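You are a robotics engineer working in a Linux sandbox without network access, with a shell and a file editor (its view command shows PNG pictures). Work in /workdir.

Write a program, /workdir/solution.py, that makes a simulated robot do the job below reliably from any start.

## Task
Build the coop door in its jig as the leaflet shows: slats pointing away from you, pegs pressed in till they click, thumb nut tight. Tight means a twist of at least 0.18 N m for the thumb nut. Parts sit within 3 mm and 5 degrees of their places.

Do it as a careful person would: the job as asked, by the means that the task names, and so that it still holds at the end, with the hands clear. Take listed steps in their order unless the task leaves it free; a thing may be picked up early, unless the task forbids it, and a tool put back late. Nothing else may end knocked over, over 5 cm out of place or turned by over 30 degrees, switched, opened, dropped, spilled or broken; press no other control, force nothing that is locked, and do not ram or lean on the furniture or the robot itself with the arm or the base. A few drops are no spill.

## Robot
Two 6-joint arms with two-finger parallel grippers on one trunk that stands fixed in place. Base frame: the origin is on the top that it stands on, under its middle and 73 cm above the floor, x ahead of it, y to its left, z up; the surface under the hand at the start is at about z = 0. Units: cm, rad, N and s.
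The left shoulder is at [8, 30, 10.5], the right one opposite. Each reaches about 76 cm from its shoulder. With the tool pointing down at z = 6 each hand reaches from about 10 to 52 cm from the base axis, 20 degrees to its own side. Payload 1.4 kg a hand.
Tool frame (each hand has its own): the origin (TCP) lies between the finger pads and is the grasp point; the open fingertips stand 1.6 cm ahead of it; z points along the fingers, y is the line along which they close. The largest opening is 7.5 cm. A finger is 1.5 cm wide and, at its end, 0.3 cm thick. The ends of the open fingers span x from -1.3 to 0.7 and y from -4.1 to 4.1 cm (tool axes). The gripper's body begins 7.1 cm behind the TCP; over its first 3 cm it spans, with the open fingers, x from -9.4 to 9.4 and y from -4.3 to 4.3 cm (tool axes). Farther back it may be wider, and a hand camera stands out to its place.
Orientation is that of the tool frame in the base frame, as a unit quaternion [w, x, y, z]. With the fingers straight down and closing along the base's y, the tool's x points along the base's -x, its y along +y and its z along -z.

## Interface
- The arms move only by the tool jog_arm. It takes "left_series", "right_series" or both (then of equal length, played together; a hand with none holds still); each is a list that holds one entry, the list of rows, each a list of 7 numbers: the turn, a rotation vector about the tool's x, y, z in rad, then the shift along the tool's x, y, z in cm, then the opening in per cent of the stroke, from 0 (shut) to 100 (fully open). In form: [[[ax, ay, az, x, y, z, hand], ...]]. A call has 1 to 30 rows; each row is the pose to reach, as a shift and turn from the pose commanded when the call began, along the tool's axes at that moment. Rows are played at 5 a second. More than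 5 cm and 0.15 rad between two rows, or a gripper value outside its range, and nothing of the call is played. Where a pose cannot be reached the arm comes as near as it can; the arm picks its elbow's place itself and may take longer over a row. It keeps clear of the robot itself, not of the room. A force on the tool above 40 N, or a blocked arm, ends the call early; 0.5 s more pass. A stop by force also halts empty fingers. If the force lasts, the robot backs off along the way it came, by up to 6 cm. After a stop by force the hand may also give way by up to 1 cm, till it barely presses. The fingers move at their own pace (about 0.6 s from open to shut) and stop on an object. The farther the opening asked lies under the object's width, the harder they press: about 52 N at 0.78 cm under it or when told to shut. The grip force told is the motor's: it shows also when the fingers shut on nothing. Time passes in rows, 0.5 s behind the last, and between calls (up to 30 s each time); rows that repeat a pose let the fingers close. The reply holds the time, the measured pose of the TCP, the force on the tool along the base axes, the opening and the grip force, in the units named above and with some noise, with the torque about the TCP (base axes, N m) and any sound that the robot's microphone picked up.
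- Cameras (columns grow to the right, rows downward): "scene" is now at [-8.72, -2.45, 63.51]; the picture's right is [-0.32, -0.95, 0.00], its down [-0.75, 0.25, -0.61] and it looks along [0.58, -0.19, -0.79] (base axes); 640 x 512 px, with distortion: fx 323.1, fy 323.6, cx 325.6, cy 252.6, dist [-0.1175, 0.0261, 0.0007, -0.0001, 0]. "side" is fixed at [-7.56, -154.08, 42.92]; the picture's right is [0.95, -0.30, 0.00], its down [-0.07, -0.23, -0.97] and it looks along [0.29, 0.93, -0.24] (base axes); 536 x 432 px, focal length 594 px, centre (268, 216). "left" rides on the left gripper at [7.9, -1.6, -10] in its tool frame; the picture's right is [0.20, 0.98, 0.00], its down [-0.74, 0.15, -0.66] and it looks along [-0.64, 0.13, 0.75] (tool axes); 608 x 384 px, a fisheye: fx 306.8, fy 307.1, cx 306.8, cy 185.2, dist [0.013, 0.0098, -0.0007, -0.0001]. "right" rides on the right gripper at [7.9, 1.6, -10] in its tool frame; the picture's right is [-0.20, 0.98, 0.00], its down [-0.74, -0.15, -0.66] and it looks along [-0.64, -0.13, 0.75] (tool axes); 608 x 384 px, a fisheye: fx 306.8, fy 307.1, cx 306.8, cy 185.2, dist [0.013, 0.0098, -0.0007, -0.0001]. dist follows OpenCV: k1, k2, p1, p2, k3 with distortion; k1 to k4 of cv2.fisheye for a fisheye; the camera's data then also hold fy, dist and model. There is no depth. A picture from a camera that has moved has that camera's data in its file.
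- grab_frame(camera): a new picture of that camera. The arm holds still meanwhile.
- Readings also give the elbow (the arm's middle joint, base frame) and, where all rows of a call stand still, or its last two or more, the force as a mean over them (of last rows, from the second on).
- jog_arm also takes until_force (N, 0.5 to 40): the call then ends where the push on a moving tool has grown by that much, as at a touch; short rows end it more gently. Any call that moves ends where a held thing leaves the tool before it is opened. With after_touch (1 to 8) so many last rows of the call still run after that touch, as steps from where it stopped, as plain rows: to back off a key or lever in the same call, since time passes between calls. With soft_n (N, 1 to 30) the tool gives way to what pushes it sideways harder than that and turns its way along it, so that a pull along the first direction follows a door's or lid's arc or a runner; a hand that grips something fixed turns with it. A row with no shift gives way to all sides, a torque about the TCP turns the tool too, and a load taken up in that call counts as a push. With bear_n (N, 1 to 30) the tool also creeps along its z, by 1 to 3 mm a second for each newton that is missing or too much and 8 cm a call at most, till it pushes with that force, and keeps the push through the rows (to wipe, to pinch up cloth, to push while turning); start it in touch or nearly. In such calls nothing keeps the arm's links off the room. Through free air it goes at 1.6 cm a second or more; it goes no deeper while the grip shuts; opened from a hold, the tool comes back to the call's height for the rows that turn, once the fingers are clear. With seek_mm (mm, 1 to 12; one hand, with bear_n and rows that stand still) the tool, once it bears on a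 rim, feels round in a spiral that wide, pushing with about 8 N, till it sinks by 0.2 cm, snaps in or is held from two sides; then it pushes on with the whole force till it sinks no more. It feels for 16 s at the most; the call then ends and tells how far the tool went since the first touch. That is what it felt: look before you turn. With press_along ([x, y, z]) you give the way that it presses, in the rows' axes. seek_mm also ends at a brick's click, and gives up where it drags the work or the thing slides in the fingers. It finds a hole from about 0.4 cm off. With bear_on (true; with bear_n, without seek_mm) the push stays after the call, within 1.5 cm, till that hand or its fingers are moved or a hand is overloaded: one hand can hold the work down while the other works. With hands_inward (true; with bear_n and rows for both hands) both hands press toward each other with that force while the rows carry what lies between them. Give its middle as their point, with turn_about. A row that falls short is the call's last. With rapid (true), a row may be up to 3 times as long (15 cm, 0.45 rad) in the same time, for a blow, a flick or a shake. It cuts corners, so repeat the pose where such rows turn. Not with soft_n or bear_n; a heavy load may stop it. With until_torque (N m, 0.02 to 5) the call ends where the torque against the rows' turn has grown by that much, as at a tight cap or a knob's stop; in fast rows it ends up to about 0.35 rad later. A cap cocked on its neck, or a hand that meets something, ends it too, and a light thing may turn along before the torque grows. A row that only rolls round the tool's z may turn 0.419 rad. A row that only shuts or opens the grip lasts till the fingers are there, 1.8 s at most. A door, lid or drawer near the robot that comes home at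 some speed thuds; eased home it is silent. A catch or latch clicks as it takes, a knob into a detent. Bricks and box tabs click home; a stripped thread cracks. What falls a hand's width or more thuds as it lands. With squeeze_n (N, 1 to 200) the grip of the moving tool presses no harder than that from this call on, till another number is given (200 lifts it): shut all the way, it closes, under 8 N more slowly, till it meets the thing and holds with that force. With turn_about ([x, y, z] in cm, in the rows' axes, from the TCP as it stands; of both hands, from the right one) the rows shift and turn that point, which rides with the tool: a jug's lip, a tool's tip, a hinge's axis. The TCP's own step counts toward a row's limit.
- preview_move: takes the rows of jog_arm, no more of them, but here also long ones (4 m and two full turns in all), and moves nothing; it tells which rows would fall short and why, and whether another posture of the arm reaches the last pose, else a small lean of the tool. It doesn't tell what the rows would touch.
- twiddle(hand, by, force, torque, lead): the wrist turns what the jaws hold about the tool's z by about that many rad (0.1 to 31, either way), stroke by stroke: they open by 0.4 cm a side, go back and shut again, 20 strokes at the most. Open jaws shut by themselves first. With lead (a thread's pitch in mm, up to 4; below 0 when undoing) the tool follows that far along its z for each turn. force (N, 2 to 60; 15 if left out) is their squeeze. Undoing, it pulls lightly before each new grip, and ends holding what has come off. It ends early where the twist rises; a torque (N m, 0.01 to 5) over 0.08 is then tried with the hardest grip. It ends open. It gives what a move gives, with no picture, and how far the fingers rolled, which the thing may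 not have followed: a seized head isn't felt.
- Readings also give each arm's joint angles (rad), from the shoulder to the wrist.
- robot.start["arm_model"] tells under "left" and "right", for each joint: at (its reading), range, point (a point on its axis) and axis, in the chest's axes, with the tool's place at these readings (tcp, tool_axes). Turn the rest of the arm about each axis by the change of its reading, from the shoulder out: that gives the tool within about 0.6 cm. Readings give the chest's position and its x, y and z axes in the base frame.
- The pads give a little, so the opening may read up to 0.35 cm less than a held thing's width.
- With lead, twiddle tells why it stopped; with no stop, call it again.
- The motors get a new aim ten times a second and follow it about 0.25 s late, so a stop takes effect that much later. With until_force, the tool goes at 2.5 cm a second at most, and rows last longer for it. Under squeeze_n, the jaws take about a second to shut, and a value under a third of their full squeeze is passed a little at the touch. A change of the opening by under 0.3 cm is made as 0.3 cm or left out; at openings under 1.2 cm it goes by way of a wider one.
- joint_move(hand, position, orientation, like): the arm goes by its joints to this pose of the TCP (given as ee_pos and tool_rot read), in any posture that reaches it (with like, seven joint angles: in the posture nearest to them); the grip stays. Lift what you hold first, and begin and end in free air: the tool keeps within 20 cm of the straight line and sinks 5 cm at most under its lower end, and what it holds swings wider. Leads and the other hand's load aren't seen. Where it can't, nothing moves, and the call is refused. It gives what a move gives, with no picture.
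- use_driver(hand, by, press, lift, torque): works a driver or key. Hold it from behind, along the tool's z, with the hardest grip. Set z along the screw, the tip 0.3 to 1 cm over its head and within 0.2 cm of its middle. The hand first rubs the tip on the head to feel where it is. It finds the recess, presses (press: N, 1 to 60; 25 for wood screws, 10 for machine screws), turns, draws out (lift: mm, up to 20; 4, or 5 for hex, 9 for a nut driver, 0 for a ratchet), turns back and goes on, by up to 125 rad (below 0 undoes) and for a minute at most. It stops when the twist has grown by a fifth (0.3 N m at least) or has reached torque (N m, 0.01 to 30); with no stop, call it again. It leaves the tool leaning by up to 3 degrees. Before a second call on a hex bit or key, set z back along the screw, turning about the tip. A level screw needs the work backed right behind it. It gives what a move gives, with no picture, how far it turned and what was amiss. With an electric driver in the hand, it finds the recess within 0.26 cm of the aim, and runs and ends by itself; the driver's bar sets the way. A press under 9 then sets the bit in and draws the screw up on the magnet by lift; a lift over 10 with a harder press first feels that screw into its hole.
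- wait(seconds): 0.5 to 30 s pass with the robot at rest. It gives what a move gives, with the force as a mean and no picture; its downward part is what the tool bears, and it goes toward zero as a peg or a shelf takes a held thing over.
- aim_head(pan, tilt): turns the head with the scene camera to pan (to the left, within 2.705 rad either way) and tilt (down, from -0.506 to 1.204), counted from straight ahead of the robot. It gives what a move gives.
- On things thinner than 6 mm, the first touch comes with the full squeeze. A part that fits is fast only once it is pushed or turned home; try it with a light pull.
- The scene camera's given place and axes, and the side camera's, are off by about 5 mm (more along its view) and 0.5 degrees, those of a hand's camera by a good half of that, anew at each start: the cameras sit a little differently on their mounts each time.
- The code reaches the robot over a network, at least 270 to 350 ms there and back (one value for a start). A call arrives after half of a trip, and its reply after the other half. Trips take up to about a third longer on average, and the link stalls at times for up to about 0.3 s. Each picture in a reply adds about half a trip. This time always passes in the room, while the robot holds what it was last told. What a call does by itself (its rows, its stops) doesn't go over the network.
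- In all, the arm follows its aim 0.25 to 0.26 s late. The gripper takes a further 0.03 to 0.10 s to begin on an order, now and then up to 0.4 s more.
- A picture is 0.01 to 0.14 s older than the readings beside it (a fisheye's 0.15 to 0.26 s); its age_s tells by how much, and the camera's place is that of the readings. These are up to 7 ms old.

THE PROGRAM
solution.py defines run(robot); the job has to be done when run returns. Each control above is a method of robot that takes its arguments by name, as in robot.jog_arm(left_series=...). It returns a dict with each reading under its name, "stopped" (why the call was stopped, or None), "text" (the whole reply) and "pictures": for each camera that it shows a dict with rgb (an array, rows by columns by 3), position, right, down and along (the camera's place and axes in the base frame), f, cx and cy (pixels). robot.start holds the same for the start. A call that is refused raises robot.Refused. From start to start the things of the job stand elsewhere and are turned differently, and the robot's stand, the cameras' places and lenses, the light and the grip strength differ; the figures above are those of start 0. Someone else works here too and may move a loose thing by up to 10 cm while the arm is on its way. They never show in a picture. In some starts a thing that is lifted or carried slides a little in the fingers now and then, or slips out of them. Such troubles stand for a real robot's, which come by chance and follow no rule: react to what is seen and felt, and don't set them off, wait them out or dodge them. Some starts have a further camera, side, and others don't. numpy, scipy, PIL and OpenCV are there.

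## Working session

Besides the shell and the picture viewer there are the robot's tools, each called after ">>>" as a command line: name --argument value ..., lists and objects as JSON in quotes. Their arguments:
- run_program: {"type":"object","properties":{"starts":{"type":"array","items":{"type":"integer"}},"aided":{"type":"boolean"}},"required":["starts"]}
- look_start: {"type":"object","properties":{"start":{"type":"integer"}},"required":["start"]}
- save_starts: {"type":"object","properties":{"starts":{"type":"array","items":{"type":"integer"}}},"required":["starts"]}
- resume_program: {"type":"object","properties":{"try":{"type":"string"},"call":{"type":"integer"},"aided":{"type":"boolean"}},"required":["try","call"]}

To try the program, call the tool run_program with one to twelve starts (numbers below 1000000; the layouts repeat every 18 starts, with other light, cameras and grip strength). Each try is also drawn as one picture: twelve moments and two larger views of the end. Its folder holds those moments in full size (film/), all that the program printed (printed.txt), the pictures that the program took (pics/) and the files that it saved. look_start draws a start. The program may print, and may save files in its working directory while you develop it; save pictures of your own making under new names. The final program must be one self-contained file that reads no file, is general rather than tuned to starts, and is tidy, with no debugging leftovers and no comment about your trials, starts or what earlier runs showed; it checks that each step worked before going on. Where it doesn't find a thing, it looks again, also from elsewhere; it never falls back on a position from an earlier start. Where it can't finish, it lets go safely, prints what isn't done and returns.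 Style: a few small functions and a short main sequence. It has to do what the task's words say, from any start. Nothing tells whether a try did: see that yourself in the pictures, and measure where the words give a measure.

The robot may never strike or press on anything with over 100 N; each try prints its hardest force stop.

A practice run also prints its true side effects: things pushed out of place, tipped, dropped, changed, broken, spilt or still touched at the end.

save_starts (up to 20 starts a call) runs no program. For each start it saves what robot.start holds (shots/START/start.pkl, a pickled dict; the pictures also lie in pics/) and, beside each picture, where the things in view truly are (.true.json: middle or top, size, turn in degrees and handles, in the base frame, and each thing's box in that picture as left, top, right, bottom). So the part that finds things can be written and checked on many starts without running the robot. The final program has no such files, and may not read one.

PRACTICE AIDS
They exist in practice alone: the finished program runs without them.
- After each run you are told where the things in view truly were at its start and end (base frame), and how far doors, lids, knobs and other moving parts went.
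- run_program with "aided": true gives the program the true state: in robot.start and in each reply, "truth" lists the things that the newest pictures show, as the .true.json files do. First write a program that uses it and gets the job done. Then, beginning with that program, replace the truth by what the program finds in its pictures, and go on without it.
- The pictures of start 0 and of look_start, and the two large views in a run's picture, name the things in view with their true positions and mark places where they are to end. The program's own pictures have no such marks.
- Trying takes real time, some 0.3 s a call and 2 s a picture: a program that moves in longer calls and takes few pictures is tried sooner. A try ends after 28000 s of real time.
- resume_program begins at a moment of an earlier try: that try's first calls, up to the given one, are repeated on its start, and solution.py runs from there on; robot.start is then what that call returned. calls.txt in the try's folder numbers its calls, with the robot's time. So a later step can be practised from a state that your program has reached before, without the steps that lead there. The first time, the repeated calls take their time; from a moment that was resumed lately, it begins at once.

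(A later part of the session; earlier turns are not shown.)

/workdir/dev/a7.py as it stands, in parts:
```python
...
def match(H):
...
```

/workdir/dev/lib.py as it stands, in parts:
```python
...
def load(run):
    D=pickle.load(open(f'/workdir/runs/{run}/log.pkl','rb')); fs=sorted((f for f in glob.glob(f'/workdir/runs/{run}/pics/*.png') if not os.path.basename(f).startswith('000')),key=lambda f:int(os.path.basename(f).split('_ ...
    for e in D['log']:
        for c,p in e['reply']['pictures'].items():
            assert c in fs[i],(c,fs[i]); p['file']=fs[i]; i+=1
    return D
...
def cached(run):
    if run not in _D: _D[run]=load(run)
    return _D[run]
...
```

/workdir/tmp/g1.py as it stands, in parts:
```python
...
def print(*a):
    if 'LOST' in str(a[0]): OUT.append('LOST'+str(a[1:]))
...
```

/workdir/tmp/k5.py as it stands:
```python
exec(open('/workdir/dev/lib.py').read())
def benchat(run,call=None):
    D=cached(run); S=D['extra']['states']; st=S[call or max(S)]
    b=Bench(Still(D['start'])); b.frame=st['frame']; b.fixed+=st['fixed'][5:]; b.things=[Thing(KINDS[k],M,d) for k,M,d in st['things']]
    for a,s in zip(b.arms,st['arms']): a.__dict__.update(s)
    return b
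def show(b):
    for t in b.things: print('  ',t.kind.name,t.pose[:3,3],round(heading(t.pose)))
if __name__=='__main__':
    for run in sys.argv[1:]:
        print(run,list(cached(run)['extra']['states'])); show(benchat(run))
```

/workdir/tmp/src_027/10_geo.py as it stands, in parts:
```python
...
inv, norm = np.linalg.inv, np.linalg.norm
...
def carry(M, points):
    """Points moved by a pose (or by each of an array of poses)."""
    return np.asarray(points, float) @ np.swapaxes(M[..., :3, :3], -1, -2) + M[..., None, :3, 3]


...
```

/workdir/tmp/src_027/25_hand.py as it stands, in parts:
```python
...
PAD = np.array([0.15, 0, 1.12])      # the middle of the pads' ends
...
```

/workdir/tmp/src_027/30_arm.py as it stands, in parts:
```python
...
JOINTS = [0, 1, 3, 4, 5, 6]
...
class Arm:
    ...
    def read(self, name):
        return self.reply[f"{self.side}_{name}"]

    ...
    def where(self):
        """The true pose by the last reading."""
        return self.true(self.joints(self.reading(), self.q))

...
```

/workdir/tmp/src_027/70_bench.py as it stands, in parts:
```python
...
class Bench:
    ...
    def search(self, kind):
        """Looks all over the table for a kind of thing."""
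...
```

View /workdir/tmp/a.png

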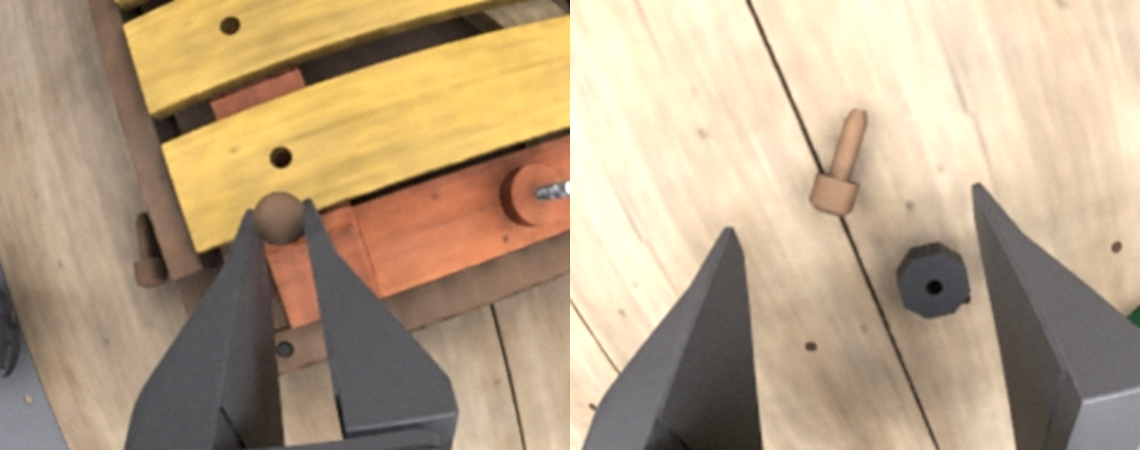

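```bash
cd /workdir && export OMP_NUM_THREADS=1 && cat > tmp/q9.py <<'E'
exec(open('/workdir/tmp/m2.py').read().rsplit("if __name__",1)[0])
run=sys.argv[1]; a,b_=int(sys.argv[2]),int(sys.argv[3]); D=cached(run); b=benchat(run); arm=b.right; off=np.r_[b.frame[:2,3]-[37,-19],0]
for i in range(a,b_):
    e=D['log'][i-1]; r=e['reply']
    if e['name']=='jog_arm':
        arm.reply=r; arm.q=np.array(arm.read('joint angles'))[JOINTS]; W=arm.where(); P=carry(W,[PAD])[0]-off
        t=min(r['truth'],key=lambda t:norm(t['centre']-P)+9*('n peg' not in t['name']))
        print(i,len(e['args']['right_series'][0]),'pad',P,'yaw %.0f tilt %.1f'%(np.degrees(np.arctan2(-W[0,1],W[1,1])),np.degrees(np.arccos(-W[2,2]))),r['right_gripper_width'],r['right_wrist_force'],t['centre'],t['yaw'],t['tilt'])
print([(t['centre'],t['yaw']) for t in r['truth'] if 'slat' in t['name']])
E
python3 tmp/q9.py 027_start21 459 494;  python3 tmp/q9.py 027_start21 535 543
```

```text
459 5 pad [  8.86 -52.29   0.89] yaw -21 tilt 42.0 1.51 [0.3, 0.3, 0.0] [10.0, -52.7, 0.7] 44.0 79
460 5 pad [  8.85 -52.29   0.89] yaw -21 tilt 42.0 1.42 [-0.9, -0.7, -0.5] [10.0, -52.7, 0.7] 44.0 79
461 5 pad [  8.9  -52.32   4.32] yaw -21 tilt 42.0 1.42 [-0.2, 0.1, -3.7] [10.0, -52.8, 4.1] 44.0 79
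462 30 pad [ 31.45 -34.48  10.48] yaw -99 tilt 32.9 1.42 [3.2, -4.2, -0.1] [31.7, -34.6, 9.4] -80.0 12
463 21 pad [ 27.11 -31.05   8.65] yaw -100 tilt 36.7 1.42 [1.1, -1.6, -0.8] [27.1, -31.0, 7.5] -80.0 1
465 20 pad [ 27.51 -28.6    8.19] yaw -100 tilt 36.9 1.42 [-2.3, 2.8, -0.7] [27.5, -28.4, 7.1] -80.0 0
466 19 pad [ 27.48 -28.51   8.28] yaw -100 tilt 36.9 1.42 [-0.1, 1.4, 0.5] [27.5, -28.4, 7.1] -80.0 0
467 23 pad [ 27.43 -27.97   7.57] yaw -100 tilt 38.9 1.42 [-3.0, 1.9, 3.5] [27.4, -28.0, 6.5] -84.0 4
468 4 pad [ 27.77 -28.35   8.45] yaw -100 tilt 37.7 1.42 [1.3, -2.0, -1.9] [27.7, -28.4, 7.3] -84.0 5
469 19 pad [ 27.47 -28.59   8.22] yaw -100 tilt 37.1 1.42 [1.1, -0.9, -1.8] [27.4, -28.7, 7.1] -84.0 6
470 19 pad [ 27.48 -28.71   8.31] yaw -100 tilt 36.9 1.42 [1.4, -2.0, -0.1] [27.4, -28.8, 7.2] -84.0 6
471 23 pad [ 27.4  -28.27   7.53] yaw -101 tilt 38.9 1.42 [-3.1, 3.7, 2.9] [27.3, -28.4, 6.5] -85.0 12
472 4 pad [ 27.66 -28.6    8.38] yaw -100 tilt 37.6 1.42 [-3.2, 2.1, -1.6] [27.6, -28.9, 7.3] -85.0 13
473 19 pad [ 27.6  -28.19   8.23] yaw -100 tilt 37.1 1.42 [-2.3, 2.0, -1.0] [27.5, -28.5, 7.2] -84.0 14
474 23 pad [ 27.54 -27.86   7.43] yaw -101 tilt 38.5 1.42 [-2.3, 1.0, 5.3] [27.4, -28.2, 6.4] -85.0 17
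475 4 pad [ 27.79 -28.07   8.44] yaw -100 tilt 37.5 1.42 [-0.6, 0.6, -2.5] [27.7, -28.4, 7.4] -85.0 18
476 19 pad [ 27.29 -28.35   8.24] yaw -100 tilt 37.0 1.42 [0.1, -0.7, 0.1] [27.2, -28.7, 7.2] -84.0 18
477 23 pad [ 27.18 -28.03   7.4 ] yaw -100 tilt 38.5 1.42 [2.9, -3.6, 3.2] [27.1, -28.5, 6.5] -85.0 22
478 4 pad [ 27.33 -28.37   8.41] yaw -101 tilt 37.5 1.42 [-0.4, 1.7, -1.4] [27.2, -28.8, 7.4] -85.0 23
479 19 pad [ 27.7  -28.49   8.18] yaw -100 tilt 37.1 1.42 [1.0, -1.9, -1.2] [27.6, -29.0, 7.2] -84.0 24
480 23 pad [ 27.65 -28.24   7.32] yaw -101 tilt 38.0 1.42 [-0.8, 0.6, -0.9] [27.5, -28.8, 6.4] -84.0 27
481 21 pad [ 27.75 -28.02   7.07] yaw -101 tilt 39.5 1.42 [2.3, -1.3, 4.8] [27.6, -28.6, 6.3] -82.0 33
482 20 pad [ 27.74 -27.99   6.98] yaw -101 tilt 38.9 1.42 [0.6, -1.1, 4.9] [27.6, -28.6, 6.3] -82.0 34
483 20 pad [ 27.77 -28.27   6.9 ] yaw -101 tilt 38.1 1.42 [0.4, 3.4, 8.0] [27.6, -28.7, 6.3] -82.0 34
484 19 pad [ 27.77 -28.19   6.87] yaw -101 tilt 37.8 1.42 [1.2, -0.2, 9.2] [27.6, -28.7, 6.3] -82.0 35
485 30 pad [ 27.62 -28.72   6.65] yaw -101 tilt 35.6 1.42 [1.3, -3.1, 6.2] [27.4, -29.5, 6.2] -79.0 43
486 3 pad [ 27.61 -28.74   6.65] yaw -101 tilt 35.6 1.42 [2.0, -2.3, 6.7] [27.4, -29.5, 6.2] -79.0 43
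487 30 pad [ 27.74 -29.32   5.69] yaw -100 tilt 34.0 1.42 [2.8, -2.1, 3.7] [27.5, -30.3, 5.3] -74.0 58
488 7 pad [ 27.74 -29.28   5.69] yaw -100 tilt 34.1 1.42 [2.1, -2.7, 2.4] [27.5, -30.3, 5.3] -74.0 58
489 22 pad [ 27.75 -28.64   5.63] yaw -100 tilt 36.4 1.42 [1.9, -3.6, 2.4] [27.5, -29.9, 5.4] -66.0 66
490 5 pad [ 27.76 -28.68   5.63] yaw -100 tilt 36.2 2.32 [0.0, -0.3, 0.3] [27.1, -29.7, 5.2] -151.0 78
491 5 pad [ 27.7  -28.6    9.02] yaw -100 tilt 36.6 2.32 [-0.2, -1.2, -2.9] [28.3, -30.8, 5.0] -19.0 62
492 7 pad [ 27.84 -28.2    9.23] yaw -90 tilt 1.0 0.0 [-1.3, -0.2, -3.5] [19.5, -29.4, 0.7] 83.0 79
493 19 pad [ 27.66 -28.37   8.02] yaw -90 tilt 0.2 0.0 [-1.5, -0.5, -1.7] [19.5, -29.4, 0.7] 83.0 79
[([37.2, -28.3, 4.0], -90.0), ([37.1, -22.1, 4.0], -90.0), ([37.0, -15.9, 4.0], -90.0), ([37.1, -9.7, 4.0], -90.0)]
535 11 pad [ 26.97 -30.8    8.72] yaw -100 tilt 37.0 1.42 [0.1, -1.0, 0.3] [26.9, -31.0, 7.5] -120.0 0
537 20 pad [ 27.58 -28.18   8.15] yaw -100 tilt 36.6 1.45 [-0.8, 1.0, 0.0] [27.5, -28.3, 6.9] -120.0 1
538 23 pad [ 27.54 -28.03   7.06] yaw -100 tilt 37.3 1.45 [1.2, -1.0, 0.4] [27.5, -28.3, 5.8] -119.0 2
539 21 pad [ 27.62 -27.93   6.52] yaw -100 tilt 37.7 1.42 [1.4, -2.0, 1.1] [27.5, -28.2, 5.3] -118.0 4
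540 20 pad [ 27.56 -27.93   6.24] yaw -100 tilt 37.6 1.42 [-1.7, 0.6, 1.3] [27.5, -28.2, 5.0] -118.0 4
541 20 pad [ 27.6  -28.     6.15] yaw -100 tilt 37.8 1.42 [-1.1, -0.2, 4.3] [27.5, -28.2, 5.0] -118.0 4
542 21 pad [ 27.61 -28.05   6.22] yaw -100 tilt 37.0 1.42 [-3.9, 3.8, -3.2] [27.5, -28.3, 5.0] -117.0 4
[([37.1, -28.3, 4.0], -90.0), ([37.1, -22.1, 4.0], -90.0), ([37.0, -16.0, 4.0], -90.0), ([37.1, -9.7, 4.0], -90.0)]
```

```bash
cd /workdir && export OMP_NUM_THREADS=1 && cat > tmp/q10.py <<'E'
import glob,re,pickle,numpy as np
rows=[]
for f in sorted(glob.glob('runs/02[4-9]*/out.txt')+glob.glob('runs/0[3-9]*/out.txt')):
    L=open(f).read().split('\n')
    for i,l in enumerate(L):
        if re.search(r'\] +hole \[',l):
            taps=[];sinks=[]
            for m in L[i+1:]:
                if 'glide' in m: taps.append([float(x) for x in re.findall(r'-?\d+\.\d*',m)][2])
                elif 'sink' in m:
                    if not sinks: T=taps[:-1]
                    sinks.append([float(x) for x in re.findall(r'-?\d+\.\d*',m.split('[')[2])][5])
                elif 'stopped' not in m: break
            if sinks: rows.append((f.split('/')[1],l.split()[0],T[::2],sinks))
print(len(rows)); one=[r for r in rows if len(r[2])==1]
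print('first tap ok',len(one),np.percentile([r[2][0] for r in one],[50,90,100]),'first sink',np.percentile([r[3][0] for r in one],[50,90,100]))
for r in rows:
    if len(r[2])>1 or len(r[3])>3 or r[2][0]>0.2: print(*r)
E
python3 tmp/q10.py; cat > tmp/q11.py <<'E'
import glob,pickle,numpy as np
for f in sorted(glob.glob('runs/02*/log.pkl')+glob.glob('runs/018*/log.pkl')+glob.glob('runs/0[3-9]*/log.pkl')):
    L=pickle.load(open(f,'rb'))['log']
    for i,e in enumerate(L):
        r=e['reply']
        if 'left the tool' in str(r.get('stopped')):
            s='right' if 'right_series' in e['args'] else 'left'
            j=max(k for k in range(i) if s+'_series' in L[k]['args'] and L[k]['args'][s+'_series'][0][-1][6]>0)+1
            T0=L[j]['reply'].get('truth') or []; p=np.array(L[j]['reply'][s+'_ee_pos']); n=min(T0,key=lambda t:np.linalg.norm(t['centre']-p),default=dict(name='?'))['name']
            print(f.split('/')[1],i+1,n,'gripped at',p.round(),'t+%.1f'%(r['t']-L[j]['reply']['t']),'calls+%d'%(i-j),'lost at',np.round(r[s+'_ee_pos']),r.get('heard'))
E
python3 tmp/q11.py
```

```text
47
first tap ok 38 [0.02  0.093 0.17 ] first sink [-1.235 -1.127 -1.02 ]
027_start21 [410] [0.04] [-1.17, -1.32, -1.41, -1.46, -1.43, -1.57, -1.75]
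027_start21 [464] [0.61, 0.57, 0.46, 0.43, 0.35] [-0.76, -0.85, -0.93, -0.97, -1.19, -2.15]
027_start26 [499] [0.62, 0.1] [-1.19, -1.41, -1.62]
027_start26 [546] [0.6, 0.05] [-1.21, -1.41, -1.67]
027_start29 [249] [0.07] [-1.02, -1.14, -1.23, -1.51, -1.55, -1.69]
027_start29 [423] [0.04] [-1.17, -1.22, -1.28, -1.33, -1.31, -1.75]
027_start32 [288] [0.56, -0.01] [-1.21, -1.44, -1.76]
027_start34 [257] [0.64, 0.14] [-1.28, -1.41, -1.52, -1.62]
027_start34 [551] [0.06] [-1.16, -1.28, -1.36, -1.51, -1.53, -1.87]
027_start35 [298] [0.42, 0.05] [-1.47, -1.61]
027_start35 [425] [0.72, 0.1] [-1.4, -1.75]
027_start35 [481] [0.63, -0.06] [-1.42, -1.74]
027_start35 [526] [0.65, 0.09] [-1.13, -1.5, -1.69]
018_start7 2157 turn button gripped at [ 14. -43.   2.] t+1.9 calls+1 lost at [ 14. -43.   5.] None
022_start20 89 pointed brace gripped at [ 46. -44.   2.] t+6.2 calls+3 lost at [ 39. -34.  16.] thud
022_start22 858 thumb nut gripped at [ 37. -33.   9.] t+85.8 calls+19 lost at [ 39. -33.   9.] None
022_start24 802 thumb nut gripped at [ 37. -33.   9.] t+87.4 calls+19 lost at [ 39. -33.   9.] None
022_start25 157 pointed slat gripped at [36. 14.  3.] t+3.8 calls+3 lost at [36. 14.  7.] None
022_start25 805 thumb nut gripped at [ 37. -33.   9.] t+131.7 calls+29 lost at [ 38. -34.   9.] None
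022_start26 215 pointed slat gripped at [20.  8.  2.] t+4.6 calls+3 lost at [23.  5.  9.] None
022_start35 767 thumb nut gripped at [ 37. -33.   9.] t+104.2 calls+23 lost at [ 39. -34.   9.] None
023_start28 94 pointed brace gripped at [ 38. -45.   3.] t+5.2 calls+3 lost at [ 39. -38.  16.] thud
024_start26 372 pointed slat gripped at [42. 12.  2.] t+2.8 calls+2 lost at [42. 12.  5.] None
027_start26 473 wooden peg gripped at [ 43. -47.   2.] t+7.0 calls+3 lost at [ 43. -41.  18.] thud
```

```bash
cd /workdir && export OMP_NUM_THREADS=1 && cat > tmp/q12.py <<'E'
exec(open('/workdir/tmp/m2.py').read().rsplit("if __name__",1)[0])
import re
R=[]
for f in sorted(sum((glob.glob(f'runs/{p}*/out.txt') for p in sys.argv[1:]),[])):
    run=f.split('/')[1]; D=cached(run); b=benchat(run); arm=b.right; off=np.r_[b.frame[:2,3]-[37,-19],0]; L=open(f).read().split('\n')
    for i,l in enumerate(L):
        if re.search(r'\] +hole \[',l) and 'glide' in L[i+1]:
            c=int(re.match(r'\[(\d+)',L[i+1]).group(1)); res=[float(x) for x in re.findall(r'-?\d+\.\d*',L[i+1])][2]
            r=D['log'][c-2]['reply']; arm.reply=r; arm.q=np.array(arm.read('joint angles'))[JOINTS]; W=arm.where(); P=carry(W,[PAD])[0]-off
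            t=min(r['truth'],key=lambda t:norm(t['centre']-P)+9*('n peg' not in t['name']))
            s=min((u for u in r['truth'] if 'slat' in u['name']),key=lambda u:abs(u['centre'][1]-t['centre'][1]))
            hole=np.array([s['centre'][0]-0.08+9.5*np.sign(t['centre'][0]-37),s['centre'][1]]); yaw=np.arctan2(-W[0,1],W[1,1]); d=t['centre'][:2]-hole
            R.append((d@[np.cos(yaw),np.sin(yaw)],d@[-np.sin(yaw),np.cos(yaw)],t['tilt'],t['centre'][2],res,np.degrees(yaw)))
    _D.clear()
R=np.array(R); ok=R[:,4]<0.4
print('ok',R[ok].mean(0),R[ok].std(0)); print(R[~ok])
E
python3 tmp/q12.py 027 024
```

```text
ok [-0.02 -0.03  0.73  7.05  0.04 36.25] [  0.11   0.1    0.53   0.13   0.07 112.82]
[[   0.     -0.12    1.      7.1     0.58  -90.15]
 [   0.      0.16    0.      6.8     0.77  130.14]
 [   0.     -0.02    0.      7.1     0.61 -100.05]
 [  -0.11    0.17    1.      7.1     0.62  140.05]
 [  -0.13    0.      1.      7.      0.6   129.98]
 [  -0.2     0.08    0.      7.1     0.56  -90.08]
 [  -0.18   -0.15    0.      6.9     0.64  -99.97]
 [  -0.16    0.13    0.      6.9     0.42 -110.  ]
 [  -0.19   -0.05    0.      7.      0.72  -99.93]
 [  -0.34   -0.03    0.      7.      0.63  140.2 ]
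 [  -0.12   -0.14    0.      7.      0.65  129.89]]
```

```bash
cd /workdir && export OMP_NUM_THREADS=1 && python3 tmp/q9.py 027_start26 500 509 | cut -c1-130; python3 tmp/q9.py 027_start35 426 434| cut -c1-130; python3 tmp/q9.py 027_start35 527 535| cut -c1-130;  python3 tmp/q9.py 027_start34 258 266| cut -c1-130
```

```text
500 20 pad [ 27.61 -22.19   8.17] yaw 140 tilt 36.9 1.43 [-0.2, -0.5, 1.7] [27.5, -22.3, 7.1] 152.0 1
501 23 pad [ 27.95 -22.6    7.5 ] yaw 140 tilt 39.2 1.43 [-0.9, 4.6, 5.3] [27.8, -22.7, 6.5] 153.0 1
502 4 pad [ 27.72 -22.21   8.23] yaw 140 tilt 37.8 1.43 [1.3, -0.2, -2.4] [27.6, -22.3, 7.1] 153.0 1
503 19 pad [ 27.46 -22.19   8.12] yaw 140 tilt 37.0 1.43 [0.4, 3.1, 0.0] [27.3, -22.2, 7.0] 152.0 2
504 19 pad [ 27.41 -22.04   8.13] yaw 140 tilt 37.0 1.43 [-2.3, -1.5, -1.0] [27.3, -22.1, 7.0] 154.0 1
505 23 pad [ 27.52 -22.07   6.98] yaw 140 tilt 37.5 1.43 [-0.8, 0.9, -0.4] [27.4, -22.2, 5.9] 154.0 1
506 21 pad [ 27.64 -22.07   6.55] yaw 140 tilt 38.2 1.43 [-0.7, 4.3, 4.0] [27.5, -22.1, 5.5] 154.0 0
507 20 pad [ 27.62 -22.09   6.34] yaw 140 tilt 37.7 1.43 [-1.0, 0.6, 1.0] [27.5, -22.2, 5.3] 154.0 0
508 20 pad [ 27.55 -21.97   6.12] yaw 141 tilt 37.5 1.43 [2.3, 1.0, 0.4] [27.5, -22.2, 5.1] 154.0 1
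[([37.1, -28.3, 4.0], -90.0), ([37.0, -22.2, 4.0], -90.0), ([37.0, -15.9, 4.0], -90.0), ([37.1, -9.7, 4.0], -90.0)]
426 20 pad [ 27.61 -27.89   7.93] yaw -100 tilt 37.0 1.44 [0.1, -0.2, -2.2] [27.7, -28.1, 6.8] -42.0 0
427 19 pad [ 27.45 -27.88   8.13] yaw -100 tilt 36.9 1.44 [1.5, -1.6, -0.6] [27.5, -28.1, 7.0] -42.0 0
428 23 pad [ 27.56 -27.43   7.52] yaw -101 tilt 39.3 1.44 [-3.7, 0.8, 4.9] [27.6, -27.6, 6.5] -44.0 2
429 4 pad [ 27.78 -27.84   8.27] yaw -100 tilt 37.6 1.44 [0.1, -0.5, -1.0] [27.9, -28.0, 7.2] -43.0 1
430 19 pad [ 27.56 -28.09   8.09] yaw -100 tilt 37.0 1.44 [1.3, -2.6, -0.1] [27.6, -28.3, 7.0] -43.0 0
431 23 pad [ 27.48 -28.18   6.92] yaw -100 tilt 37.0 1.44 [0.6, 0.5, 1.9] [27.5, -28.3, 5.9] -43.0 0
432 21 pad [ 27.52 -28.19   6.27] yaw -100 tilt 37.1 1.44 [3.3, -2.4, 0.8] [27.6, -28.3, 5.2] -43.0 1
433 20 pad [ 27.51 -28.01   5.92] yaw -100 tilt 37.1 1.44 [1.0, -5.8, 1.4] [27.6, -28.3, 4.9] -43.0 2
[([37.2, -28.3, 4.0], -90.0), ([37.2, -22.1, 4.0], -90.0), ([37.1, -15.9, 4.0], -90.0), ([37.1, -9.7, 4.0], -90.0)]
527 20 pad [ 27.53 -15.9    8.21] yaw 130 tilt 36.9 1.41 [0.8, 4.7, -0.4] [27.7, -15.9, 7.0] 114.0 0
528 19 pad [ 27.59 -15.95   8.25] yaw 130 tilt 37.0 1.41 [0.2, 0.0, -1.9] [27.7, -15.9, 7.0] 114.0 0
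529 23 pad [ 27.74 -16.29   7.68] yaw 131 tilt 38.8 1.41 [-2.2, -3.8, 3.4] [27.9, -16.3, 6.5] 115.0 1
530 4 pad [ 27.66 -15.96   8.54] yaw 130 tilt 37.3 1.41 [0.4, -0.6, -1.7] [27.8, -15.9, 7.3] 115.0 0
531 19 pad [ 27.35 -15.84   8.35] yaw 130 tilt 37.0 1.41 [1.7, 2.6, 0.2] [27.5, -15.8, 7.1] 115.0 0
532 23 pad [ 27.41 -15.86   7.15] yaw 130 tilt 37.1 1.41 [-0.9, -1.5, 1.3] [27.5, -15.8, 5.9] 114.0 1
533 21 pad [ 27.37 -15.93   6.78] yaw 130 tilt 37.7 1.41 [-0.9, -0.6, 3.9] [27.5, -15.9, 5.5] 115.0 1
534 20 pad [ 27.38 -15.92   6.4 ] yaw 130 tilt 37.4 1.41 [-0.2, 1.3, 3.4] [27.5, -15.9, 5.2] 115.0 1
[([37.1, -28.3, 4.0], -90.0), ([37.2, -22.1, 4.0], -90.0), ([37.1, -15.9, 4.0], -90.0), ([37.1, -9.7, 4.0], -90.0)]
258 20 pad [ 46.21 -28.21   8.23] yaw -100 tilt 36.9 1.43 [5.3, -2.8, 1.3] [46.2, -28.1, 7.0] -91.0 0
259 19 pad [ 46.31 -28.17   8.08] yaw -100 tilt 37.1 1.43 [2.0, -1.2, -1.5] [46.3, -28.1, 6.9] -90.0 0
260 22 pad [ 46.38 -28.     7.59] yaw -100 tilt 38.4 1.43 [1.3, -2.0, 4.4] [46.4, -28.0, 6.5] -89.0 0
261 4 pad [ 46.5  -28.24   8.38] yaw -100 tilt 37.5 1.43 [0.2, -0.5, -1.5] [46.5, -28.3, 7.2] -89.0 1
262 19 pad [ 46.39 -28.52   8.4 ] yaw -100 tilt 37.1 1.43 [-2.6, 0.9, -0.1] [46.4, -28.6, 7.2] -89.0 2
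263 19 pad [ 46.32 -28.56   8.17] yaw -100 tilt 36.9 1.43 [-0.4, 0.1, -0.9] [46.3, -28.5, 7.0] -89.0 2
264 23 pad [ 46.43 -28.49   7.1 ] yaw -100 tilt 37.5 1.43 [-1.5, 1.1, -0.4] [46.5, -28.4, 6.0] -88.0 2
265 21 pad [ 46.44 -28.5    6.54] yaw -100 tilt 37.9 1.43 [6.3, -3.2, 1.6] [46.5, -28.4, 5.4] -88.0 2
[([37.1, -28.4, 4.0], -90.0), ([37.0, -22.1, 4.0], -90.0), ([37.0, -15.9, 4.0], -90.0), ([37.1, -9.7, 4.0], -90.0)]
```

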